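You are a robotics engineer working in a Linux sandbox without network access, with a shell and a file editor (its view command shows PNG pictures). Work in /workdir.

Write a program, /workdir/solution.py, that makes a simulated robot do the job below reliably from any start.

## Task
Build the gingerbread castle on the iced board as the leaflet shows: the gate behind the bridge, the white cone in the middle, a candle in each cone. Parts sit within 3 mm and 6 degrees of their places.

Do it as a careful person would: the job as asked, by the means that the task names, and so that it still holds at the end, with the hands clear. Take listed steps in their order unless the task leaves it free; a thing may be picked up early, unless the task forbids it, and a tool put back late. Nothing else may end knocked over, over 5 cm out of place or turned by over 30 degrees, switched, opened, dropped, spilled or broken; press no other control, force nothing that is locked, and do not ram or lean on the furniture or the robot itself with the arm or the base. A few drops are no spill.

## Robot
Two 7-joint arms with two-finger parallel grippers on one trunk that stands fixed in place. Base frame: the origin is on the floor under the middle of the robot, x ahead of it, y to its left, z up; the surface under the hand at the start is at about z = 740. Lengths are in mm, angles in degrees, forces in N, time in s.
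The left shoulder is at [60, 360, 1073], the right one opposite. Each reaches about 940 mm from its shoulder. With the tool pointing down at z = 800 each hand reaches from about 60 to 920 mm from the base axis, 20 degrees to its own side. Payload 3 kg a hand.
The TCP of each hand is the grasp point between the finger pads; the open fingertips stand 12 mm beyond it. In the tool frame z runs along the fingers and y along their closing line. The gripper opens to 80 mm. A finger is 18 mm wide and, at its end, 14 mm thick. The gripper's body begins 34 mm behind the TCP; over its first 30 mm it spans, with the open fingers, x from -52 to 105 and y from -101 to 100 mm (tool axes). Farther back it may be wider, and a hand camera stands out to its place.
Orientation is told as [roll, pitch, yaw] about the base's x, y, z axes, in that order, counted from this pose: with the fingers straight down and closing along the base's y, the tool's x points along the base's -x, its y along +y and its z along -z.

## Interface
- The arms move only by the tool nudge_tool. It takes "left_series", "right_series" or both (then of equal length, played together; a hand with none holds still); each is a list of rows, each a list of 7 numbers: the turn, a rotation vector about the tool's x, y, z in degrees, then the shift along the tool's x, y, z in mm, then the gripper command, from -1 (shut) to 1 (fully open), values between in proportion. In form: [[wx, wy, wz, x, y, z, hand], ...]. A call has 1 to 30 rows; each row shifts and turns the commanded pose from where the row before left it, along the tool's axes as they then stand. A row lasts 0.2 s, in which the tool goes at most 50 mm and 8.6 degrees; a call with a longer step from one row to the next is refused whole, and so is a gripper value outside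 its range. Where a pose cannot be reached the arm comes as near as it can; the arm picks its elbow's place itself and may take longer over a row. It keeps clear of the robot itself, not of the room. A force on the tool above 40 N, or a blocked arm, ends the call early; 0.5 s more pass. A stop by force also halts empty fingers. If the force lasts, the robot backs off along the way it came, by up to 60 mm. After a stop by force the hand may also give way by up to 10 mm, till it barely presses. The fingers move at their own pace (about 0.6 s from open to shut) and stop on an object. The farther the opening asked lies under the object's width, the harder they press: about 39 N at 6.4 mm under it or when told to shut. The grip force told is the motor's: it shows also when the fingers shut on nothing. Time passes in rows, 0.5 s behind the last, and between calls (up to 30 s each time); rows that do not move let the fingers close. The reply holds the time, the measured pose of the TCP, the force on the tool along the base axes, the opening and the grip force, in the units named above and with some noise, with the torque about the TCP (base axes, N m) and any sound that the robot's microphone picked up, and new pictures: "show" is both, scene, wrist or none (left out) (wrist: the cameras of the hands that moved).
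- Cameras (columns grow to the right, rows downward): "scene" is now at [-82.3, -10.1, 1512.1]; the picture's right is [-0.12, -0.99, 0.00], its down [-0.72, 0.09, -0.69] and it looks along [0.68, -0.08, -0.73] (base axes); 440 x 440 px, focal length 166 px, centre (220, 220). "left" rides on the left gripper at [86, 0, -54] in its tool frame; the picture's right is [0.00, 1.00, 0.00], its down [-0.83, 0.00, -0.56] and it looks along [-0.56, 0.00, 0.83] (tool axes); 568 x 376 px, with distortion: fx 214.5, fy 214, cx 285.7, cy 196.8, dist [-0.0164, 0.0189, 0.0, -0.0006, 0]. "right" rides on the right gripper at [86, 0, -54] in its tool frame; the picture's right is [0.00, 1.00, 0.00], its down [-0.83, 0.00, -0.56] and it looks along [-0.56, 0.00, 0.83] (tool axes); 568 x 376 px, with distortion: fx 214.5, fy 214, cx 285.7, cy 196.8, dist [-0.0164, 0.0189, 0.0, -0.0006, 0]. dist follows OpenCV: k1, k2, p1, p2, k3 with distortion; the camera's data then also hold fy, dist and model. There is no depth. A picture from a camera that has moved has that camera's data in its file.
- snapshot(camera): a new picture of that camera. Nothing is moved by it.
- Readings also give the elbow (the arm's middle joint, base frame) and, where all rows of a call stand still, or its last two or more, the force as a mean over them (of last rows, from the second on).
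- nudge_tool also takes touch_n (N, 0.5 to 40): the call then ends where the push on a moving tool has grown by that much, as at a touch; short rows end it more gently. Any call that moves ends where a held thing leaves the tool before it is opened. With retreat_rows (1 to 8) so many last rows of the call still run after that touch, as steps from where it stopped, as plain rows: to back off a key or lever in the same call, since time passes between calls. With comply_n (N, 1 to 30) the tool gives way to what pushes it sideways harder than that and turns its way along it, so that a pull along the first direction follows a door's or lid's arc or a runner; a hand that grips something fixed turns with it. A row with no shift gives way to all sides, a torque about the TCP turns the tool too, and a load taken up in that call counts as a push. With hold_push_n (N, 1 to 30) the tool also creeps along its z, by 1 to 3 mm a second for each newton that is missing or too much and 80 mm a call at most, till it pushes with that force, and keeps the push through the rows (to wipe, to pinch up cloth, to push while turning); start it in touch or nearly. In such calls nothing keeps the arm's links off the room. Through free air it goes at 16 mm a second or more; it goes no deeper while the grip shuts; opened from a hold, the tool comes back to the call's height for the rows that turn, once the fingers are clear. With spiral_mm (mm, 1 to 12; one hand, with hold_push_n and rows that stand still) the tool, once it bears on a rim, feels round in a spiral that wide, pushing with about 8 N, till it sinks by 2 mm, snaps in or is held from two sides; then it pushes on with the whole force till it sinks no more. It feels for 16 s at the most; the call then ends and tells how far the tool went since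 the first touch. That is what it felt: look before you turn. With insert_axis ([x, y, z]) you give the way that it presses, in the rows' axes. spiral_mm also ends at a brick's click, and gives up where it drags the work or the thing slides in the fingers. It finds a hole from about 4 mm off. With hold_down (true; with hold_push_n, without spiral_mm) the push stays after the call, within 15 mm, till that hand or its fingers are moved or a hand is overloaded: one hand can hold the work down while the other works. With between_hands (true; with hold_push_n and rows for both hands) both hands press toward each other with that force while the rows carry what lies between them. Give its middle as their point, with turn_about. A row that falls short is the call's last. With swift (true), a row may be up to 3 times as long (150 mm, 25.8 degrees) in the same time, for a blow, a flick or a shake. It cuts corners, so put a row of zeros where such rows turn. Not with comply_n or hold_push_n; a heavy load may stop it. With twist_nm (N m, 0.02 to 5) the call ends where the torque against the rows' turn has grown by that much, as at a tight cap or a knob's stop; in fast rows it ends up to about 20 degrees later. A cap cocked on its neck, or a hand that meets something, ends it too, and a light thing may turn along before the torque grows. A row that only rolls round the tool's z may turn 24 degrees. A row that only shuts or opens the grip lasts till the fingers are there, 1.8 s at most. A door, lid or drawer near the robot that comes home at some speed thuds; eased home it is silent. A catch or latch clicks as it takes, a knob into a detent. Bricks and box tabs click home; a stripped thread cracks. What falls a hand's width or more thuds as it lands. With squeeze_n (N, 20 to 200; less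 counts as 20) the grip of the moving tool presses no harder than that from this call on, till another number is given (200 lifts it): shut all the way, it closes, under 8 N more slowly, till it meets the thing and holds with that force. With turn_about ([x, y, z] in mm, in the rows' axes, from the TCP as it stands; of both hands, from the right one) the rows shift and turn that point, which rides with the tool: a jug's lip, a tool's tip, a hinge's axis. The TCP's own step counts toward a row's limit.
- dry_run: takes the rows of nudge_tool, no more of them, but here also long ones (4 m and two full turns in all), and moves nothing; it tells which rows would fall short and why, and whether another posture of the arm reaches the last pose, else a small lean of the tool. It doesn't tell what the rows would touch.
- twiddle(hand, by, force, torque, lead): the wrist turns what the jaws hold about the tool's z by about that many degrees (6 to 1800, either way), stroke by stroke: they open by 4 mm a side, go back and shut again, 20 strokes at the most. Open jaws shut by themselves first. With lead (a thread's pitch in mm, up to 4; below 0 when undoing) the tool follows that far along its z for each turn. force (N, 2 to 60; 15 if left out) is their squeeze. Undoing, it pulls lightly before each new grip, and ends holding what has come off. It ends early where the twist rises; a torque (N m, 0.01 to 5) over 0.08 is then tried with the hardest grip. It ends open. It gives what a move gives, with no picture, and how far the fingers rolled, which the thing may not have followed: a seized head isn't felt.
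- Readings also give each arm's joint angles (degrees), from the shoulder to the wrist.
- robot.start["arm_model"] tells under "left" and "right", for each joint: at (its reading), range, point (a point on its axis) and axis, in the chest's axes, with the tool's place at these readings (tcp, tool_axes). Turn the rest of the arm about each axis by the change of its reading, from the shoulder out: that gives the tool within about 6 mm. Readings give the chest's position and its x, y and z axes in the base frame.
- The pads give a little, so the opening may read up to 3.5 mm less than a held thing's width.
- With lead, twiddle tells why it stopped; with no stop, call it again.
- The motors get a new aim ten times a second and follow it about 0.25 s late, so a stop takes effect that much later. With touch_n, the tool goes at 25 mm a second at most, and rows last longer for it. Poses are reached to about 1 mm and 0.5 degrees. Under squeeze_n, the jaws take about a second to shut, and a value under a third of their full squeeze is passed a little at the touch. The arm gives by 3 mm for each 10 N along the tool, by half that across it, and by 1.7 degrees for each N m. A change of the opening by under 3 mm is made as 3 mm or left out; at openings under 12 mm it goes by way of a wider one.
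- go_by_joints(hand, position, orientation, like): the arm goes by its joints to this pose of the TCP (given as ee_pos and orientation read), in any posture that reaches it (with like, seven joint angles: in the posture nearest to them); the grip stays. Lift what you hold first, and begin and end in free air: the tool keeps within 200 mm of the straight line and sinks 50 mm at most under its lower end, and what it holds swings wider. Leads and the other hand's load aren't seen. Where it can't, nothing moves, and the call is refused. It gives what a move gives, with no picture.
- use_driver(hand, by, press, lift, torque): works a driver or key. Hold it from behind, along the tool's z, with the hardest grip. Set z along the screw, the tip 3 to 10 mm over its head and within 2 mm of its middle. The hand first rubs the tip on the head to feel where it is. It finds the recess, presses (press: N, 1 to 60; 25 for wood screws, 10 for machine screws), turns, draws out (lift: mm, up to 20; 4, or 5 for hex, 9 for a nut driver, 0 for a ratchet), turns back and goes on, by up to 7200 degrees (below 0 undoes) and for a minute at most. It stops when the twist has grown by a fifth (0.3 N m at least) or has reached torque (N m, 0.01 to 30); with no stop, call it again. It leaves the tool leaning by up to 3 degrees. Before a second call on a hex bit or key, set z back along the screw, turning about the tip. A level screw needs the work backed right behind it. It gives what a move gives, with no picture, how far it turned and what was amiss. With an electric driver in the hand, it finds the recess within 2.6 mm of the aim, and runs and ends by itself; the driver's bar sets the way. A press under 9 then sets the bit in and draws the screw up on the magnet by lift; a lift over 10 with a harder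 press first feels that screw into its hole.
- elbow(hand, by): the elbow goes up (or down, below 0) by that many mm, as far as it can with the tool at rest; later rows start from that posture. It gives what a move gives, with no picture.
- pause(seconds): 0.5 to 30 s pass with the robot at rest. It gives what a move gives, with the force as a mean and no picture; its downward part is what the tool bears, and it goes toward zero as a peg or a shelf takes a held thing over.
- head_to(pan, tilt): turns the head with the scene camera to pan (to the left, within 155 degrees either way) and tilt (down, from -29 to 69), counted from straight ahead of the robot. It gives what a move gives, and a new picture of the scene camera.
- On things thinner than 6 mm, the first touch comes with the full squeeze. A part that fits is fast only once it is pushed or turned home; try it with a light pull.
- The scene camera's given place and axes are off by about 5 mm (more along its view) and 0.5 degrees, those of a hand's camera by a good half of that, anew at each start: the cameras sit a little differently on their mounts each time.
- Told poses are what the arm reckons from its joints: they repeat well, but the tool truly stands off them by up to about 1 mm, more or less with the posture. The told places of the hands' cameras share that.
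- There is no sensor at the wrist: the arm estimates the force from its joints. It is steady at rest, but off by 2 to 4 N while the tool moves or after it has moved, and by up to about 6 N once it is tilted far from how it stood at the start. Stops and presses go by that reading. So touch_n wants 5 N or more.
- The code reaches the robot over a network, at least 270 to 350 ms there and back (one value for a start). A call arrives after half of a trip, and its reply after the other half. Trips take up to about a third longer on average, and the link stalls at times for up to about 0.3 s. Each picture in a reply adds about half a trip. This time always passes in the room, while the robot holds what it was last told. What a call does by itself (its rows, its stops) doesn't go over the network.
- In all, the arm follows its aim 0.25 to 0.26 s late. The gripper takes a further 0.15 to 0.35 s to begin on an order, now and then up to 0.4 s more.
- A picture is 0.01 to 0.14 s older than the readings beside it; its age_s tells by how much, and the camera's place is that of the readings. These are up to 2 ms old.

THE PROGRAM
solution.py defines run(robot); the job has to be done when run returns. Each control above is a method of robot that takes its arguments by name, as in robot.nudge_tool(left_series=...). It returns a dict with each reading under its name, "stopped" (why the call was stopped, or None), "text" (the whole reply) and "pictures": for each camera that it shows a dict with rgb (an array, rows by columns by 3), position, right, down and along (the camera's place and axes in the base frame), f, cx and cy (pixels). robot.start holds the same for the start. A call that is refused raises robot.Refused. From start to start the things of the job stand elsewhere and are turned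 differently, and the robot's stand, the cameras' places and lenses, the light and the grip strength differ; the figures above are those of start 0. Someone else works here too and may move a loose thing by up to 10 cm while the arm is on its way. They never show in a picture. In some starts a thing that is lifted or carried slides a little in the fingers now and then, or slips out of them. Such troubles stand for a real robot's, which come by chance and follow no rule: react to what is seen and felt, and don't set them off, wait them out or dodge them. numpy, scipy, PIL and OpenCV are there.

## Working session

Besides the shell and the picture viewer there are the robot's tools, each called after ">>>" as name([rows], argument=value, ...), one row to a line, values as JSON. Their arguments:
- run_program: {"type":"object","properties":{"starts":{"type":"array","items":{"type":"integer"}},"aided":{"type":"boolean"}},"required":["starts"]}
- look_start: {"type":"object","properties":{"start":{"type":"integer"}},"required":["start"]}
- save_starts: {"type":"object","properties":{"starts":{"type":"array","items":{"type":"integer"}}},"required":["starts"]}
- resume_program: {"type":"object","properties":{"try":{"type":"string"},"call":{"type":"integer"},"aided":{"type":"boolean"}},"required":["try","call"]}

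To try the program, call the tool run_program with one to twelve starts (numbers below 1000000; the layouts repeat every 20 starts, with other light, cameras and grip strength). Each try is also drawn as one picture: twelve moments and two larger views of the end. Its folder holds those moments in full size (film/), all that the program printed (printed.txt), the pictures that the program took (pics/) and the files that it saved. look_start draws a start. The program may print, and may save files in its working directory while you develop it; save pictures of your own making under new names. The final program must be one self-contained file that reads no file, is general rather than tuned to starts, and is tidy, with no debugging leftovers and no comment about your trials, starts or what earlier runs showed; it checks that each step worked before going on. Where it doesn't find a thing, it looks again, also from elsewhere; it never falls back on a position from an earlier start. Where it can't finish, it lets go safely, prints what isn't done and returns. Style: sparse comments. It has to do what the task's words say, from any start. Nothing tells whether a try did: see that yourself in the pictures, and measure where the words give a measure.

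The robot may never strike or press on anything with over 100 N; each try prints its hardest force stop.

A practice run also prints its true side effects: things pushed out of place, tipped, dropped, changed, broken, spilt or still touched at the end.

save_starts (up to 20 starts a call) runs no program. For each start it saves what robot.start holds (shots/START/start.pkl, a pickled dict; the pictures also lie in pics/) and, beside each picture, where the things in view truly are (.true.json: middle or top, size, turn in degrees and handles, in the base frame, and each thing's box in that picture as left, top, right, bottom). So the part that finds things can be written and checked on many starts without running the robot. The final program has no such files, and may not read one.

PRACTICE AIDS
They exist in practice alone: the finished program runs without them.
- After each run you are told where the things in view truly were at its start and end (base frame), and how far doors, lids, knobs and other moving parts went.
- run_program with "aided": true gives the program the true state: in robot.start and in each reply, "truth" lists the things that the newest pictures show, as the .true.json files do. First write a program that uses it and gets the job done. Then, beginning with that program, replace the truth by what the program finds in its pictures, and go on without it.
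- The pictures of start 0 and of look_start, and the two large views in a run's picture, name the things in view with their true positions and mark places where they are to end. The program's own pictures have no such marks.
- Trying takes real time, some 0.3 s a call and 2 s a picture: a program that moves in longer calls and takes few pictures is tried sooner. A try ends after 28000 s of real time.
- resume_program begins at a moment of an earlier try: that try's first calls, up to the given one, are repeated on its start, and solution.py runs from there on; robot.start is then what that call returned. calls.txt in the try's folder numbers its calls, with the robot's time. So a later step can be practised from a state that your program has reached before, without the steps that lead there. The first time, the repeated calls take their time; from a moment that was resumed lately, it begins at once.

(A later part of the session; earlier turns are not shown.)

```bash
cd /workdir && cat src/10_base.py src/20_shapes.py src/30_view.py
```

```text
"""Builds the gingerbread castle, guided by the hand cameras. Lengths in mm, angles in degrees."""
import collections
import dataclasses
import functools
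import itertools

import cv2
import numpy as np
from scipy import ndimage
from scipy.spatial.transform import Rotation

TABLE = 740.0
TRAY = TABLE + 4
ICING = TABLE + 18
UP = np.array([0.0, 0.0, 1.0])
TOOL_DOWN = np.diag([-1.0, 1.0, -1.0, 1.0])
LENS = np.array([86.0, 0.0, -54.0])
LENS_AXIS = np.array([-0.56, 0.0, 0.83])
SIDE = {"left": 1, "right": -1}


class Trouble(Exception):
    """A step did not work; it may be tried again after a new look."""


# ---------------------------------------------------------------- frames

def frame(at=(0, 0, 0), yaw=0.0, pitch=0.0, roll=0.0):
    T = np.eye(4)
    T[:3, :3] = Rotation.from_euler("xyz", [roll, pitch, yaw], degrees=True).as_matrix()
    T[:3, 3] = at
    return T


def twist(v):
    """The frame of a shift v[:3] and a rotation vector v[3:]."""
    T = np.eye(4)
    T[:3, :3] = cv2.Rodrigues(np.radians(np.asarray(v[3:], float)))[0]
    T[:3, 3] = v[:3]
    return T


def untwist(T):
    return np.r_[T[:3, 3], Rotation.from_matrix(T[:3, :3]).as_rotvec(degrees=True)]


def inverse(T):
    out = np.eye(4)
    out[:3, :3] = T[:3, :3].T
    out[:3, 3] = -T[:3, :3].T @ T[:3, 3]
    return out


def apply(T, points):
    return np.asarray(points, float) @ T[:3, :3].T + T[:3, 3]


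def shifted(T, by):
    out = T.copy()
    out[:3, 3] += by
    return out


def at_height(T, z):
    return shifted(T, UP * (z - T[2, 3]))


def unit(v):
    return v / (np.linalg.norm(v, axis=-1, keepdims=True) + 1e-12)


def wrap(angle):
    return (angle + 180) % 360 - 180


def heading(v):
    return np.degrees(np.arctan2(v[1], v[0]))


def angle_between(a, b):
    return np.degrees(np.arccos(np.clip(np.dot(unit(a), unit(b)), -1, 1)))


def tilt(T):
    return angle_between(T[:3, 2], UP)


def upright(T, z):
    return frame((*T[:2, 3], z), heading(T[:3, 0]))


def tool_pose(at, yaw=0.0, pitch=0.0):
    return frame(at, yaw, pitch) @ TOOL_DOWN


def camera_pose(target, distance, yaw, pitch):
    """The tool pose from which the hand camera looks at target."""
    T = tool_pose(target, yaw, pitch)
    return shifted(T, -T[:3, :3] @ (LENS + LENS_AXIS * distance))


# ---------------------------------------------------------------- shapes

def oblong(w, d, cut=0.0):
    x, y = w / 2, d / 2
    corner = [(x, y - cut), (x - cut, y)] if cut else [(x, y)]
    half = corner + [(-a, b) for a, b in corner[::-1]]
    return np.array(half + [(-a, -b) for a, b in half])


def circle(r, n=28):
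    a = np.arange(n) * 2 * np.pi / n
    return r * np.c_[np.cos(a), np.sin(a)]


def along(a, b, step):
    n = max(1, int(round(np.linalg.norm(b - a) / step)))
    return a + ((np.arange(n) + 0.5) / n)[:, None] * (b - a)


class Solid:
    """A convex body through a stack of (height, outline) rings."""

    def __init__(self, colour, rings, at=(0, 0, 0), step=3.0):
        self.colour = colour
        V = np.array([np.c_[o, np.full(len(o), z)] for z, o in rings]) + at
        side = unit(np.cross(np.roll(V, -1, 1)[:-1] - V[:-1], V[1:] - V[:-1]))
        cap = np.broadcast_to(UP, V[:1].shape)
        faces = np.concatenate([-cap, side, cap])
        self.corners = V.reshape(-1, 3)
        self.normals = np.unique(faces.reshape(-1, 3).round(5), axis=0)
        self.offsets = (self.corners @ self.normals.T).max(0)
        self.middle = self.corners.mean(0)
        self.radius = np.linalg.norm(self.corners - self.middle, axis=1).max()
        edges = []
        for k, i in np.ndindex(V.shape[:2]):
            ends = [(V[k, (i + 1) % V.shape[1]], faces[k, i])]
            if k + 1 < len(V):
                ends.append((V[k + 1, i], side[k, i - 1]))
            for end, other in ends:
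                if np.linalg.norm(end - V[k, i]) > 1.4:
                    edges += [(p, unit(end - V[k, i]), faces[k + 1, i], other)
                              for p in along(V[k, i], end, step)]
        self.edges = np.array(edges)

    def distance(self, points):
        return (points @ self.normals.T - self.offsets).max(-1)

    def hides(self, eye, points, grow):
        ray = points - eye
        length = np.linalg.norm(ray, axis=1)
        to = self.middle - eye
        hidden = to @ to - (ray @ to / length) ** 2 < (self.radius + 2) ** 2
        if not hidden.any():
            return hidden
        rate = ray[hidden] @ self.normals.T
        t = (self.offsets + grow - self.normals @ eye) / np.where(abs(rate) < 1e-9, 1e-9, rate)
        enter = np.where(rate < 0, t, 0).max(1)
        leave = np.where(rate >= 0, t, 9).min(1)
        hidden[hidden] = (enter < leave) & (enter < 1 - 3 / length[hidden])
        return hidden


def block(colour, w, d, z0, z1, at=(0, 0, 0), step=3.0):
    return Solid(colour, [(z0, oblong(w, d)), (z1, oblong(w, d))], at, step)


def turned(colour, profile, n=28, step=2.0):
    return Solid(colour, [(z, circle(r, n)) for z, r in profile], step=step)


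class Shape:
    """Solids with their foot at the origin, and outlines painted on upward faces."""

    def __init__(self, solids, painted=()):
        self.solids = solids
        self.edges = np.vstack([s.edges for s in solids] + [e for _, e in painted])
        self.corners = np.vstack([s.corners for s in solids] or [self.edges[:, 0]])
        self.height = self.corners[:, 2].max()
        self.middle = (self.corners.min(0) + self.corners.max(0)) / 2
        self.radius = np.linalg.norm(self.corners - self.middle, axis=1).max()
        self.colours = np.array([s.colour for s in solids for _ in s.edges] + [c for c, e in painted for _ in e])
        self.painted = np.arange(len(self.edges)) >= sum(len(s.edges) for s in solids)

    def distance(self, pose, points):
        local = apply(inverse(pose), points)
        return np.min([s.distance(local) for s in self.solids], axis=0)

    def hides(self, pose, eye, points, grow):
        back = inverse(pose)
        eye, points = apply(back, eye), apply(back, points)
        hidden = np.zeros(len(points), bool)
        if (unit(points - eye) @ (self.middle - eye) > 0).any():
            for solid in self.solids:
                hidden |= solid.hides(eye, points, grow)
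        return hidden


def rim(w, d, at, radius, side):
    """The border of a patch with round corners, for the icing inside it (side 1) or round it (side -1)."""
    arcs = np.radians(np.arange(0, 360, 90)[:, None] + np.linspace(0, 90, 4))
    centres = oblong(w - 2 * radius, d - 2 * radius)
    points = (centres[:, None] + radius * np.stack([np.cos(arcs), np.sin(arcs)], -1)).reshape(-1, 2)
    points = np.c_[points, np.zeros(len(points))] + at
    edges = [(p, unit(b - a), UP, side * np.cross(unit(b - a), UP))
             for a, b in zip(points, np.roll(points, -1, 0)) if np.linalg.norm(b - a) > 2
             for p in along(a, b, 3 if side < 0 else 8)]
    return "icing", np.array(edges)


def pad_shape(opening):
    """The borders of the dark finger pads in the tool frame."""
    edges = []
    for s in (1, -1):
        for a, b, face, out in (((9, 9.5, -3), (9, 9.5, 8), (1, 0, 0), (0, 1, 0)),
                                ((9, 1, 9.7), (9, 8, 9.7), (1, 0, 0), (0, 0, 1))):
            a, b = (np.array([a, b]) + (0, opening / 2, 0)) * (1, s, 1)
            edges += [(p, unit(b - a), face, np.multiply(out, (1, s, 1))) for p in along(a, b, 0.7)]
    return Shape([], [("pad", np.array(edges))])


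def tower_shape(w, h):
    body = Solid("crust", [(z, oblong(w - less, w - less, 1)) for z, less in ((0, 1.2), (0.9, 0), (h - 1.3, 0), (h, 2.6))])
    return Shape([body, turned("white", [(h, 10.5), (h + 6, 10.5), (h + 8, 8.4)])])


def cone_shape(band):
    return Shape([turned("wafer", [(12.7, 15.3), (49.2, 6.9)]), turned(band, [(0, 16.1), (12.7, 16.1)])])


@functools.lru_cache(None)
def hand_shape(opening, whole=True):
    """The hand in the tool frame: the whole of it, or the part that its camera sees."""
    solids = [block("", 38, 202, -100, -36, step=7)]
    if whole:
        solids += [block("", 64, 64, -200, -95, step=9), block("", 26, 42, -83, -43, (-40, 0, 0), 5),
                   Solid("", [(-85, oblong(4, 28) + (93, 0)), (-66, oblong(38, 28) + (93, 0)),
                              (-48, oblong(4, 28) + (92, 0))], step=5),
                   Solid("", [(-100, oblong(4, 14) + (30, 0)), (-89, oblong(30, 14) + (38, 0)),
                              (-70, oblong(4, 14) + (82, 0))], step=6)]
    for s in (1, -1):
        def section(w, inner, outer):
            return oblong(w, outer - inner) + (0, s * (opening + inner + outer) / 2)
        solids += [Solid("", [(-9, section(18, 0, 14)), (9.5, section(18, 0, 12))]),
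                   Solid("", [(-24, section(20, 14, 26)), (-8, section(18, 7, 14))]),
                   Solid("", [(-36, section(21, 11, 27)), (-23, section(20, 13, 26))])]
    return Shape(solids)


# The castle's frame lies on the icing over the middle pocket; the bridge is on its -y side.
SPAN = 62.0
POCKET_DEPTH = 6.0
BRIDGE_AT = np.array([0.0, -91.0, 0.0])
CORNERS = [np.array([x * SPAN, y * SPAN, 0]) for x, y in ((-1, -1), (1, -1), (1, 1), (-1, 1))]
POCKETS = [(37.7, 37.7, c) for c in CORNERS] + [(49.7, 49.7, np.zeros(3)), (32, 46, BRIDGE_AT)]
MOATS = [(75.6, 21, np.array([x, -95.3, 0])) for x in (-54.4, 54.4)]
BOARD_MIDDLE = np.array([0.0, -21.9, 0.0])
BOARD = Shape([block("", 199.6, 235.4, -POCKET_DEPTH, 0, BOARD_MIDDLE, 6)],
              [rim(199.6, 235.4, BOARD_MIDDLE, 8, 1)]
              + [rim(*p, 1, -1) for p in POCKETS] + [rim(*m, 6, -1) for m in MOATS])
PANEL = Shape([block("crust", 99, 5.8, 0, 57.8, step=2)]
              + [block("crust", 9.8, 5.8, 57.8, 65.8, (x, 0, 0), 2) for x in (-33, -11, 11, 33)])
SHAPES = {
    "keep": tower_shape(48, 105),
    "tower": tower_shape(35.9, 85),
    "wall": PANEL,
    "gate": PANEL,
    "pink cone": cone_shape("pink"),
    "white cone": cone_shape("white"),
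    "bridge": Shape([Solid("cocoa", [(0, oblong(29.8, 44)), (11, oblong(29.8, 44)), (16.1, oblong(28.2, 41.5))], step=2)]),
    "candle": Shape([turned("blue", [(0, 2.95), (53.2, 2.95), (56, 2)], 12, 1.5)]),
}


# ---------------------------------------------------------------- pictures

GREEN = np.array([-0.29, -0.51])
NEUTRAL = (np.zeros(2), 135.0)


def chroma(rgb):
    level = np.log(rgb + 10)
    return level[..., 0] - level[..., 1], level[..., 2] - level[..., 1]


def ramp(x, none, full):
    return np.clip((x - none) / (full - none), 0, 1)


def colours(rgb, balance):
    """How far each pixel has each of the colours, from 0 to 1."""
    cast, level = balance
    red, blue = chroma(rgb)
    red, blue, light = red - cast[0], blue - cast[1], rgb.mean(-1) / level
    tint = np.hypot(red, blue)
    green = ramp(red, -0.06, -0.18) * ramp(blue, -0.1, -0.3)
    return {
        "green": green,
        "icing": green * ramp(light, 0.35, 0.6),
        "blue": ramp(blue - red, 0.15, 0.4) * ramp(red, 0.05, -0.1),
        "crust": ramp(red, 0.25, 0.36) * ramp(blue, -0.1, -0.22) * ramp(light, 1.35, 1.1),
        "wafer": ramp(blue, -0.12, -0.42) * ramp(red, -0.05, 0.08) * ramp(red, 0.42, 0.32),
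        "pink": ramp(red + blue, 0.25, 0.45) * ramp(blue, -0.05, 0.05),
        "cocoa": ramp(light, 0.75, 0.55) * ramp(red, 0.06, 0.15) * ramp(blue, -0.22, -0.13) * ramp(blue, 0.14, 0.06),
        "white": ramp(tint, 0.2, 0.1) * ramp(light, 0.7, 1.0),
        "window": ramp(blue, -0.55, -0.7) * ramp(red, 0.0, 0.1),
        "pad": ramp(light, 0.95, 0.6) * ramp(tint, 0.3, 0.2),
    }


def lookup(image, pixels):
    """Interpolated values of an image at pixels; zero outside it."""
    flat = pixels.reshape(-1, 2).astype(np.float32)
    rows = np.zeros((-(-max(len(flat), 1) // 512) * 512, 2), np.float32)
    rows[:len(flat)] = flat
    values = cv2.remap(image, rows.reshape(-1, 512, 2), None, cv2.INTER_LINEAR)
    return values.reshape(len(rows), -1)[:len(flat)].reshape(pixels.shape[:-1] + image.shape[2:])


class View:
    """A picture, the pose of its camera and the hand that shows in it."""

    def __init__(self, picture, pose, balance=NEUTRAL, tool=None, opening=None):
        self.rgb = np.asarray(picture["rgb"], np.float32)
        self.light = (self.rgb / 255) ** 2.2
        self.size = np.array(self.rgb.shape[1::-1])
        self.focal = np.array([picture["f"], picture.get("fy", picture["f"])])
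        self.centre = np.array([picture["cx"], picture["cy"]]) - 0.5
        self.dist = np.asarray(picture.get("dist", np.zeros(5)), float)
        self.pose, self.tool, self.opening = pose, tool, opening
        self.hand = [] if tool is None else [(hand_shape(round(opening), False), tool)]
        self.set_balance(balance)

    def set_balance(self, balance):
        self.balance = balance
        self.maps = {k: np.float32(m) for k, m in colours(cv2.GaussianBlur(self.rgb, (0, 0), 0.6), balance).items()}

    @property
    def eye(self):
        return self.pose[:3, 3]

    def project(self, points):
        """Pixels of world points; those out of the lens's field land far outside the picture."""
        P = (points - self.eye) @ self.pose[:3, :3]
        depth = np.maximum(P[..., 2], 1e-3)
        x, y = np.clip(P[..., 0] / depth, -2, 2), np.clip(P[..., 1] / depth, -2, 2)
        k1, k2, p1, p2, k3 = self.dist
        r = x * x + y * y
        gain = 1 + r * (k1 + r * (k2 + r * k3))
        u = x * gain + 2 * p1 * x * y + p2 * (r + 2 * x * x)
        v = y * gain + 2 * p2 * x * y + p1 * (r + 2 * y * y)
        return np.stack([u, v], -1) * self.focal + self.centre

    def on_level(self, pixels, z):
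        """Where the rays of these pixels meet the height z."""
        flat = (np.asarray(pixels, float) - self.centre) / self.focal
        flat = cv2.undistortPoints(flat[:, None], np.eye(3), self.dist)[:, 0]
        ray = np.c_[flat, np.ones(len(flat))] @ self.pose[:3, :3].T
        return self.eye + ray * ((z - self.eye[2]) / np.minimum(ray[:, 2], -1e-3))[:, None]

    def inside(self, pixels, margin=0):
        return ((pixels >= margin) & (pixels <= self.size - 1 - margin)).all(-1)

    def blind(self, others):
        """The pixels that the hand and these shapes cover."""
        mask = np.zeros(self.rgb.shape[:2], np.uint8)
        for shape, pose in [*self.hand, *others]:
            for solid in shape.solids:
                points = apply(pose, solid.edges[:, 0])
                points = points[(points - self.eye) @ self.pose[:3, 2] > 5]
                if len(points):
                    cv2.fillConvexPoly(mask, cv2.convexHull(np.int32(self.project(points).round())), 1)
        return cv2.dilate(mask, np.ones((3, 3), np.uint8))

    def sees(self, points, others=(), margin=2):
        seen = self.inside(self.project(points), margin)
        for shape, pose in others:
            seen[seen] = ~shape.hides(pose, self.eye, points[seen], 1.0)
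        return seen


def told_pose(picture):
    pose = np.eye(4)
    pose[:3, :3] = Rotation.from_matrix(np.c_[picture["right"], picture["down"], picture["along"]]).as_matrix()
    pose[:3, 3] = picture["position"]
    return pose
```

```bash
cd /workdir && cat src/40_fit.py src/45_find.py
```

```text
# ---------------------------------------------------------------- fitting shapes to pictures

def outline(view, shape, pose, others):
    """The points of the shape's outline that show in the view, their outward normals and colours."""
    eye = apply(inverse(pose), view.eye)
    at, tangent, first, second = shape.edges.transpose(1, 0, 2)
    facing = [((eye - at) * n).sum(1) > 0 for n in (first, second)]
    index = np.flatnonzero(np.where(shape.painted, facing[0], facing[0] != facing[1]) & (shape.colours != ""))
    out = unit(np.cross(tangent[index], at[index] - eye))
    away = np.where(shape.painted[index, None], second[index], first[index] + second[index])
    out *= np.sign((out * away).sum(1))[:, None]
    points, colour = apply(pose, at[index]), shape.colours[index]
    pixel = np.linalg.norm(points - view.eye, axis=1, keepdims=True) / view.focal[0]
    beside = points + 1.5 * pixel * (out @ pose[:3, :3].T)
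    keep = view.sees(points, others, 4) & view.sees(beside, others, 4)
    keep &= ~shape.hides(pose, view.eye, points, -0.3)
    for other, place in [(shape, pose), *others]:
        back = inverse(place)
        for solid in other.solids:
            same = keep & (colour == solid.colour)
            if same.any():
                far = apply(back, 4 * beside[same] - 3 * view.eye)
                keep[same] = ~solid.hides(apply(back, view.eye), far, 0)
    points, index = points[keep], index[keep]
    pixels = view.project(points)
    step = view.project(points + tangent[index] @ pose[:3, :3].T * 0.1) - pixels
    normals = unit(step[:, ::-1] * (1, -1))
    normals *= np.sign((normals * (view.project(beside[keep]) - pixels)).sum(1))[:, None]
    return points, normals, colour[keep], np.clip(np.linalg.norm(step, axis=1) * 15, 0.05, 1)


def find_edges(view, pixels, normals, colour, reach):
    """Signed distances in pixels to where each point's colour ends, and how clear that edge is."""
    n = int(reach * 2)
    steps = np.arange(-n - 4, n + 5) / 2
    track = pixels[:, None] + normals[:, None] * steps[:, None]
    light, own = lookup(view.light, track), np.zeros(track.shape[:2])
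    for c in set(colour):
        own[colour == c] = lookup(view.maps[c], track[colour == c])
    slope = sum(np.linalg.norm(d, axis=2) for d in (light[:, 4:] - light[:, :-4], light[:, 3:-1] - light[:, 1:-3]))
    before, here, after = slope[:, 1:-3], slope[:, 2:-2], slope[:, 3:-1]
    ends = np.clip(np.maximum(own[:, :-8], own[:, 1:-7]) - np.minimum(own[:, 8:], own[:, 7:-1]), 0, 1)
    contrast = here / np.sqrt(light[:, 4:-4].mean(2) + 0.005)
    clear = ends * ramp(contrast, 0.08, 0.55) * (here >= before) * (here > after)
    clear *= view.inside(track[:, :-8], 1) & view.inside(track[:, 8:], 1)
    rows, best = np.arange(len(pixels)), (clear * (1 - 0.6 * (steps[4:-4] / (reach + 1)) ** 2)).argmax(1)
    a, b, c = before[rows, best], here[rows, best], after[rows, best]
    return steps[4:-4][best] + np.clip((c - a) / (4 * (2 * b - a - c) + 1e-6), -0.3, 0.3), clear[rows, best]


def motion_rates(points, gradient, about):
    """How an edge moves in the picture with each part of a twist in the frame about."""
    local = gradient @ about[:3, :3]
    return np.c_[local, np.radians(np.cross(apply(inverse(about), points), local))]


def measure(view, shape, pose, others, reach):
    """For the outline's points: pixels per mm of shift, gap to the edge, its weight, the outline's share."""
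    points, normals, colour, share = outline(view, shape, pose, others)
    pixels = view.project(points)
    gap, clear = find_edges(view, pixels, normals, colour, reach)
    gradient = np.stack([((view.project(points + e) - pixels) * normals).sum(1) * 10 for e in np.eye(3) / 10], 1)
    return points, gradient, gap, clear * share, share


class Fit:
    """The motion that lays the outlines of bodies, pairs of shape and pose, on the edges in the views.

    sigma tells how far they may be off, along and round the axes of about (or of the first body).
    With lens_sigma, a twist common to the views' cameras is found too, also from the finger pads.
    """

    def __init__(self, views, bodies, sigma, others, reaches, about=None, lens_sigma=None):
        about = bodies[0][1] if about is None else about
        prior = np.diag(1 / np.square([*sigma, *(lens_sigma or [1e-3] * 6)]))
        cameras, x, moved = [v.pose for v in views], np.zeros(12), bodies
        for reach in reaches:
            rows = []
            for view in views:
                for k, body in enumerate(moved):
                    around = [*view.hand, *others, *moved[:k], *moved[k + 1:]]
                    points, gradient, *rest = measure(view, *body, around, reach)
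                    rows.append((np.c_[motion_rates(points, gradient, about @ twist(x[:6])),
                                       -motion_rates(points, gradient, view.pose)], *rest))
                if lens_sigma and reach < reaches[0]:
                    points, gradient, *rest = measure(view, pad_shape(view.opening), view.tool, [], 1.5 * reach)
                    rows.append((np.c_[np.zeros((len(points), 6)), -motion_rates(points, gradient, view.pose)], *rest))
            rates, gaps, weights, shares = map(np.concatenate, zip(*rows))
            step = np.zeros(12)
            for scale in np.geomspace(reach, max(0.4, reach / 6), 6):
                w = weights / (1 + ((gaps - rates @ step) / scale) ** 2) ** 2
                grip = rates.T @ (rates * w[:, None]) + prior
                step = np.linalg.solve(grip, rates.T @ (w * gaps) - prior @ x)
            x += step
            moved = [(shape, about @ twist(x[:6]) @ inverse(about) @ pose) for shape, pose in bodies]
            if lens_sigma:
                for view, camera in zip(views, cameras):
                    view.pose = camera @ twist(x[6:])
        near = np.exp(-(gaps - rates @ step) ** 2 / 1.5) * np.minimum(shares, 2.5 * weights)
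        self.pose, self.shift, self.lens = moved[0][1], x[:6], twist(x[6:])
        self.doubt = np.sqrt(np.diag(np.linalg.inv(grip)))[:6]
        self.extent, self.support = shares.sum(), near.sum()
        self.share = self.support / (self.extent + 3)


# ---------------------------------------------------------------- finding things

class Thing:
    def __init__(self, kind, pose):
        self.kind, self.pose, self.place, self.socket = kind, pose, None, 0

    @property
    def shape(self):
        return SHAPES[self.kind]

    @property
    def body(self):
        return self.shape, self.pose

    @property
    def middle(self):
        return apply(self.pose, self.shape.middle)

    @property
    def top(self):
        return apply(self.pose, self.shape.corners)[:, 2].max()


def grid(centre, half, step):
    ticks = np.arange(-half, half + 1e-6, step)
    return np.stack([*np.meshgrid(centre[0] + ticks, centre[1] + ticks, indexing="ij"), np.zeros((len(ticks),) * 2)], -1)


def correlate(image, kernel):
    return cv2.filter2D(np.float32(image), -1, np.float32(kernel), borderType=cv2.BORDER_CONSTANT)


def spot_board(view, centre, half, others=()):
    """The board's rough pose and how well (up to 1) the icing's colours agree with it."""
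    points, step = grid(centre, half, 4) + UP * ICING, 4
    pixels = view.project(points)
    seen = view.inside(pixels) * (1 - lookup(np.float32(view.blind(others)), pixels))
    green, blue = (seen * (2 * lookup(view.maps[c], pixels) - 1) for c in ("green", "blue"))
    best = (None, -1)
    for yaw in range(0, 360, 4):
        local = apply(frame(BOARD_MIDDLE, -yaw), grid((0, 0), 168, step))

        def within(patches, more=0):
            return np.any([(abs(local - at)[..., :2] < (w / 2 + more, d / 2 + more)).all(-1) for w, d, at in patches], 0)
        moat, plate = within(MOATS), [(200, 236, BOARD_MIDDLE)]
        icing = within(plate) & ~within(POCKETS) & ~moat
        bare = within(plate, 12) & ~icing
        score = 0.4 * correlate(green, icing / icing.sum() - bare / bare.sum()) + 0.2 * correlate(blue, moat / moat.sum())
        at = np.unravel_index(score.argmax(), score.shape)
        if score[at] > best[1]:
            best = frame(points[at], yaw) @ frame(-BOARD_MIDDLE), score[at]
    return best


def find_border(views, origin, yaws, ahead, across):
    """The frame on the middle of a straight stretch, 420 long, where the table's warm colour ends.

    It is sought ahead of origin in the directions yaws; where none shows, it is taken to be as near as can be.
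    """
    mesh = np.stack(np.broadcast_arrays(np.arange(*ahead, 3.0)[:, None], np.arange(*across, 10.0), 0), -1)
    maps = [np.float32(np.dstack([ramp(v.rgb[..., 0] - v.rgb[..., 2], 15, 50), 1 - v.blind([])])) for v in views]
    best = frame((*origin[:2], TABLE), np.mean(yaws)) @ frame(mesh[0].mean(0)), 0.12
    for yaw in yaws:
        axes = frame((*origin[:2], TABLE), yaw)
        warmth, seen = np.moveaxis([lookup(m, v.project(apply(axes, mesh))) for m, v in zip(maps, views)], -1, 0)
        seen = (seen[:, :-4] > 0.9) & (seen[:, 4:] > 0.9)
        drop, count = (ndimage.uniform_filter1d(1.0 * a.sum(0), 42, mode="constant")
                       for a in ((warmth[:, :-4] - warmth[:, 4:]) * seen, seen))
        clear = drop / (count + 0.7)
        i, j = np.unravel_index(clear.argmax(), clear.shape)
        if clear[i, j] > best[1]:
            best = axes @ frame(mesh[i + 2, j]), clear[i, j]
    return best[0]


class Room:
    """What the hands keep off: the door along the table's left edge, its handle, and the leaflet."""
    OUTLINE = np.vstack([hand_shape(80).edges[::4, 0], hand_shape(80).corners, np.c_[circle(70, 12), np.full(12, -200)]])

    def __init__(self, views, centre):
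        self.edge = find_border(views, centre, [90], (460, 800), (-420, 0))[1, 3]
        self.handle = centre[0] - 60
        self.leaflet = inverse(find_border(views, centre, range(-16, 17, 2), (140, 420), (-330, 330)))

    def gap(self, tool):
        points = apply(tool, self.OUTLINE)
        door = self.edge + np.where(points[:, 0] < self.handle, -18, 30) - points[:, 1]
        x, y, z = apply(self.leaflet, points).T
        return min(door.min(), np.maximum(0.58 * z - x, abs(y) - 235).min())


def shading(views, pose, normal, spots, beside, others):
    """How much brighter a face is at spots than beside them, and the weight of that evidence."""
    total = weight = 0.0
    spots, beside = apply(pose, spots), apply(pose, beside)
    for view in views:
        ray = view.eye - spots.mean(0)
        size = ray @ pose[:3, :3] @ normal * view.focal[0] / (ray @ ray)
        seen = view.sees(spots, [*view.hand, *others]) & view.sees(beside, [*view.hand, *others])
        if size > 0.1 and seen.any():
            a, b = (lookup(view.rgb, view.project(p[seen])).mean() + 5 for p in (spots, beside))
            weight += size * seen.mean()
            total += size * seen.mean() * (a - b) / (a + b)
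    return total, weight


def face_points(xs, y, zs):
    return np.array([(x, y, z) for x in xs for z in zs], float)


def identify(views, kind, pose, others):
    """What the marks on a thing say: its kind, its pose with the grooves to +x and +y, and if that is sure."""
    if kind == "tower":
        spots, beside = face_points((-2, 2), 18, range(44, 59, 2)), face_points((-12, 12), 18, range(44, 59, 2))
        bright = np.array([shading(views, pose @ frame(yaw=90 * k), (0, 1, 0), spots, beside, others)[0] for k in range(4)])
        bright = bright[2:] - bright[:2]
        if bright[0] < 0:
            pose = pose @ frame(yaw=180)
        if bright[0] * bright[1] > 0:
            pose = pose @ frame(yaw=90)
        return kind, pose, abs(bright).min() > 0.03
    if kind in ("wall", "gate"):
        spots, beside = face_points((-4, 4), 3, range(20, 37, 2)), face_points((-21, 21), 3, range(24, 41, 2))
        faces = [shading(views, pose @ frame(yaw=yaw), (0, 1, 0), beside, beside * (1.65, 1, 1), others) for yaw in (0, 180)]
        arch = [shading(views, pose @ frame(yaw=yaw), (0, 1, 0), spots, beside * (1.65, 1, 1), others) for yaw in (0, 180)]
        (windows, weight), (arch, _) = np.sum(faces, 0), np.sum(arch, 0)
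        return "wall" if windows + arch > 0 else "gate", pose, abs(windows + arch) > 0.03
    if "cone" in kind:
        band, pink = apply(pose, np.c_[circle(16.2), np.full(28, 6)]), []
        for view in views:
            seen = view.sees(band, [*view.hand, *others])
            seen &= ((view.eye - band) * unit(band - band.mean(0))).sum(1) > 0.3 * np.linalg.norm(view.eye - band[0])
            pink += list(lookup(view.maps["pink"], view.project(band[seen])))
        return "pink cone" if np.sum(pink) > 0.2 * len(pink) else "white cone", pose, len(pink) > 4
    return kind, pose, True


class Search:
    """Looks for shapes in the space that all views show in the shape's colour."""
    STEP = 2.0

    def __init__(self, views, centre, half):
        self.views, self.ground = views, grid(centre, half, self.STEP)
        self.pixels = functools.lru_cache(None)(lambda z: [v.project(self.ground + UP * z) for v in views])

    def evidence(self, colour, others):
        maps = []
        for view in self.views:
            own = np.maximum(view.maps[colour], view.maps["window"] * (colour == "crust"))
            own = ramp(own, 0.55, 0.8) if colour == "wafer" else ramp(own, 0.15, 0.5)
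            own = cv2.erode(cv2.dilate(own, np.ones((7, 7), np.uint8)), np.ones((5, 5), np.uint8))
            open_ = 1 - np.float32(view.blind(others))
            maps.append(np.dstack([(1 - own) * open_, open_]))

        @functools.lru_cache(None)
        def level(z):
            values = np.array([lookup(m, p) for m, p in zip(maps, self.pixels(z))])
            against, count = values[..., 0], values[..., 1].sum(0)
            return (1 - against.max(0) - against.sum(0) / (count + 1e-3)) * np.minimum(count, 2) / 2
        return level

    def candidates(self, solid, rests, others):
        """Poses of a solid, best first; rests are its possible poses over the origin."""
        level = self.evidence(solid.colour, others)
        around = grid((0, 0), 2 * np.ceil(solid.radius / 2) + 8, self.STEP)
        scores = []
        for rest in rests:
            heights = apply(rest, solid.corners)[:, 2]
            middle, score, count = apply(rest, solid.middle) * (1, 1, 0), 0, 0
            for z in np.unique(np.round(np.linspace(heights.min(), heights.max(), 9)[1::2] / 2) * 2):
                distance = solid.distance(apply(inverse(rest), around + middle + UP * z))
                core, halo = distance < -0.5, (distance > 2.5) & (distance < 7)
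                if core.any():
                    score, count = score + correlate(level(z), core / core.sum() - 0.5 * halo / halo.sum()), count + 1
            scores.append(score / count)
        best, which = np.max(scores, 0), np.argmax(scores, 0)
        peaks = np.argwhere((best == ndimage.maximum_filter(best, 9)) & (best > 0.3))
        for at in sorted(map(tuple, peaks), key=lambda at: -best[at])[:12]:
            rest = rests[which[at]]
            yield shifted(rest, self.ground[at] - apply(rest, solid.middle) * (1, 1, 0))
```

```bash
cd /workdir && cat src/50_arm.py src/60_plan.py
```

```text
# ---------------------------------------------------------------- arms

class Arm:
    SQUEEZE = 20

    def __init__(self, robot, name):
        self.robot, self.name, self.side = robot, name, SIDE[name]
        self.shoulder = np.array([60.0, 360.0 * self.side, 1073.0])
        self.note(robot.start)
        self.asked = self.opening
        self.mount = inverse(self.tool) @ told_pose(robot.start["pictures"][name])
        self.balance = NEUTRAL
        self.room = self.load = self.hold = None

    def note(self, reply):
        roll, pitch, yaw = reply[self.name + "_orientation"]
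        self.tool = frame(reply[self.name + "_ee_pos"], yaw, pitch, roll) @ TOOL_DOWN
        self.opening = reply[self.name + "_opening"]

    @property
    def home(self):
        return tool_pose((335, min(370 * self.side, self.room.edge - 150), 1050))

    @property
    def parked(self):
        return np.linalg.norm((self.tool - self.home)[:3, 3]) < 10

    def bearing(self, point):
        return heading(point - self.shoulder)

    def angles(self, pose):
        """Roll, pitch and yaw of a tool pose, and the yaw's offset from the middle of the wrist's range."""
        roll, pitch, yaw = Rotation.from_matrix((pose @ TOOL_DOWN)[:3, :3]).as_euler("xyz", degrees=True)
        middle = self.bearing(pose[:3, 3]) - 45 * self.side
        return roll, pitch, middle + wrap(yaw - middle), wrap(yaw - middle)

    def stretch(self, pose):
        axis = pose[:3, 2]
        flange = pose[:3, 3] - 207 * axis - self.shoulder
        return np.linalg.norm(flange - 88 * unit(flange - axis * (flange @ axis)))

    def effort(self, pose, rise=0.0):
        """How awkward a tool pose is, also when raised; infinite if out of reach or too near the room."""
        stretch = max(self.stretch(pose), self.stretch(shifted(pose, UP * rise)))
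        lean = 180 - tilt(pose)
        if stretch > 703 or self.stretch(pose) < 240 or lean > 58:
            return np.inf
        turn, gap = abs(self.angles(pose)[3]), self.room.gap(pose)
        if turn > 152 or gap < 8:
            return np.inf
        return 1.5 * (lean / 10) ** 2 + max(0, stretch - 680) / 5 + (turn / 100) ** 4 + max(0, 30 - gap) / 8

    def between(self, start, goal, pace, turn=8.0):
        """Poses on the way from start to goal; at a brisk pace they ease in and out."""
        a, b = (np.r_[p[:3, 3], self.angles(p)[:3]] for p in (start, goal))
        n = int(np.ceil(max(np.linalg.norm((b - a)[:3]) / pace, np.abs(b - a)[3:].sum() / turn, 1e-3)))
        steps = np.r_[0.4, np.ones(n), 0.4] if 10 < pace < 100 else np.ones(n)
        return [frame(x[:3], x[5], x[4], x[3]) @ TOOL_DOWN for x in a + np.outer(np.cumsum(steps) / steps.sum(), b - a)]

    def rows(self, path, *paces):
        poses = [self.tool]
        for goal in path:
            poses += self.between(poses[-1], goal, *paces)
        steps = [untwist(inverse(a) @ b).tolist() for a, b in zip(poses, poses[1:])]
        return [[*step[3:], *step[:3], self.grip] for step in steps]

    @property
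    def grip(self):
        return float(np.clip(self.asked / 40 - 1, -1, 1))

    def send(self, rows, **options):
        try:
            reply = self.robot.nudge_tool(**{self.name + "_series": rows}, squeeze_n=self.SQUEEZE, **options)
        except self.robot.Refused as refusal:
            raise Trouble(f"a move was refused: {refusal}")
        self.note(reply)
        if self.load:
            self.load.pose = self.tool @ self.hold
        return reply

    def can_follow(self, path):
        rows = self.rows(path, 400, 100)
        try:
            return "every row is in reach" in self.robot.dry_run(**{self.name + "_series": rows})["text"]
        except self.robot.Refused:
            return False

    def move(self, *path, pace=45):
        rows = self.rows(path, pace)
        for i in range(0, len(rows), 30):
            stopped = self.send(rows[i:i + 30])["stopped"]
            if stopped:
                raise Trouble(f"the {self.name} arm was stopped: {stopped}")
        miss = untwist(inverse(self.tool) @ path[-1])
        if np.linalg.norm(miss[:3]) > 8 or np.linalg.norm(miss[3:]) > 3:
            raise Trouble(f"the {self.name} arm fell short")

    def feel(self, *path, pace=2, force=6):
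        """Moves slowly and tells whether a touch ended the move."""
        rows = self.rows(path, pace, 2)
        return any(self.send(rows[i:i + 30], touch_n=force)["stopped"] for i in range(0, len(rows), 30))

    def set_opening(self, opening):
        self.asked = opening
        self.send([[0, 0, 0, 0, 0, 0, self.grip]])

    def look(self):
        picture = self.send([[0, 0, 0, 0, 0, 0, self.grip]], show="wrist")["pictures"][self.name]
        return View(picture, self.tool @ self.mount, self.balance, self.tool, self.opening)


# ---------------------------------------------------------------- planning

@dataclasses.dataclass
class Handling:
    """How a kind of part is gripped and set in."""
    count: int
    width: float
    height: float
    symmetry: int
    entry: float
    before: float
    after: float
    yaws: tuple = (0,)
    offsets: tuple = (0,)
    slack: float = 0
    socket: float = 0

    def grasps(self):
        return [tool_pose((0, 0, self.height), yaw) @ frame((offset, 0, 0), pitch=pitch)
                for pitch in (0, 10, -10, 20, -20, 30, -30, 42, -42, 52, -52)
                for yaw in self.yaws for offset in self.offsets]

    def turns(self):
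        return [frame(yaw=360 * k / self.symmetry) for k in range(self.symmetry)]


PARTS = {
    "keep": Handling(1, 48, 88, 4, 6, 70, 62),
    "tower": Handling(4, 36, 68, 1, 6, 58, 50, yaws=(0, 90, 180, 270)),
    "wall": Handling(3, 6, 58, 2, 87, 28, 15, slack=22, socket=18),
    "gate": Handling(1, 6, 58, 2, 87, 28, 15, slack=22, socket=18),
    "bridge": Handling(1, 30, 17, 2, 6, 48, 37, yaws=(90,), offsets=(0, 6, -6, 10, -10), slack=5),
    "pink cone": Handling(4, 32, 18, 24, 8, 52, 46),
    "white cone": Handling(1, 32, 18, 24, 8, 52, 46),
    "candle": Handling(5, 6, 37, 24, 14, 24, 20, socket=13),
}


class Place:
    """Where a part belongs in the castle's frame, and the places that carry it."""

    def __init__(self, step, kind, at, yaw=0, on=()):
        self.step, self.kind, self.pose, self.on = step, kind, frame(at, yaw), on
        self.thing = None


def leaflet():
    floor = -UP * POCKET_DEPTH
    keep = Place(1, "keep", floor)
    towers = [Place(2, "tower", at + floor, 90 * k) for k, at in enumerate(CORNERS)]
    panels = [Place(3, "wall" if k else "gate", (CORNERS[k] + CORNERS[k - 3]) / 2, 90 * k, (towers[k], towers[k - 3]))
              for k in range(4)]
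    cones = [Place(5, "pink cone", t.pose[:3, 3] + UP * 85, on=(t,)) for t in towers]
    cones.append(Place(6, "white cone", floor + UP * 105, on=(keep,)))
    candles = [Place(c.step + 2, "candle", c.pose[:3, 3] + UP * 36, on=(c,)) for c in cones]
    return [keep, *towers, *panels, Place(4, "bridge", BRIDGE_AT + floor), *cones, *candles]


def gap_between(shape, pose, others, limit=12.0):
    """The least distance, up to limit, from a shape to others; below zero where they overlap."""
    points, gap = apply(pose, shape.edges[:, 0]), limit
    for other, place in others:
        near = np.linalg.norm(points - apply(place, other.middle), axis=1) < other.radius + 25
        if near.any():
            gap = min(gap, other.distance(place, points[near]).min(),
                      shape.distance(pose, apply(place, other.edges[:, 0])).min())
        if gap < -30:
            break
    return gap


def hand_gap(tool, opening, others):
    """As gap_between, also to the trays; away from the fingers their rims count."""
    hand = hand_shape(round(opening))
    corners = apply(tool, hand.corners)
    floor = TRAY + 14 * (hand.corners[:, 2] < -30)
    return min((corners[:, 2] - floor).min() + 1.5, gap_between(hand, tool, others))


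@dataclasses.dataclass
class Stance:
    """A part's pose, the tool's pose on it, and how far over that the hand has to let go."""
    cost: float
    pose: np.ndarray = None
    tool: np.ndarray = None
    short: float = 0.0


def room_for(tool, opening, others, slack):
    """The least rise, up to slack, that keeps the hand clear, and the gap then."""
    rise, gap = 0.0, hand_gap(tool, opening, others)
    while gap < 2.5 and rise + 2.5 - gap <= slack:
        rise = min(slack, rise + max(2.6 - gap, 1))
        gap = hand_gap(shifted(tool, UP * rise), opening, others)
    return rise, gap


def stance(arm, part, pose, grasp, opening, others, slack=0, below=np.inf):
    """The best of a part's equal poses for one grasp."""
    best = Stance(below)
    poses = [pose @ turn for turn in part.turns]
    efforts = [arm.effort(p @ grasp, 130) for p in poses]
    for k in np.argsort(efforts):
        if efforts[k] >= best.cost:
            break
        rise, gap = room_for(poses[k] @ grasp, opening, others, slack)
        cost = efforts[k] + 0.2 * rise + 0.7 * max(0, 8 - gap)
        if gap >= 2.5 and cost < best.cost:
            best = Stance(cost, poses[k], poses[k] @ grasp, rise)
    return best if best.pose is not None else Stance(np.inf)


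@dataclasses.dataclass
class Transfer:
    cost: float
    arm: Arm = None
    thing: Thing = None
    grasp: int = 0
    pick: Stance = None
    put: Stance = None


def plan_transfer(arms, thing, targets, others, burden, below=np.inf):
    """The best way for one arm to take a thing to one of the target poses."""
    part, best = PARTS[thing.kind], Transfer(below)
    for (k, grasp), arm in itertools.product(enumerate(part.grasps), arms):
        extra = burden(arm, thing, k) + abs(grasp[:2, 3]).sum() / 10
        least = [min(arm.effort(p @ turn @ grasp, 130) for p in poses for turn in part.turns)
                 for poses in ([thing.pose], targets)]
        if extra + sum(least) >= best.cost:
            continue
        pick = stance(arm, part, thing.pose, grasp, part.before, others, 0, best.cost - extra - least[1])
        for target in targets if pick.pose is not None else ():
            put = stance(arm, part, target, grasp, part.after, others, part.slack, best.cost - extra - pick.cost)
            if put.pose is not None:
                best = Transfer(extra + pick.cost + put.cost, arm, thing, k, pick, put)
    return best if best.arm else Transfer(np.inf)
```

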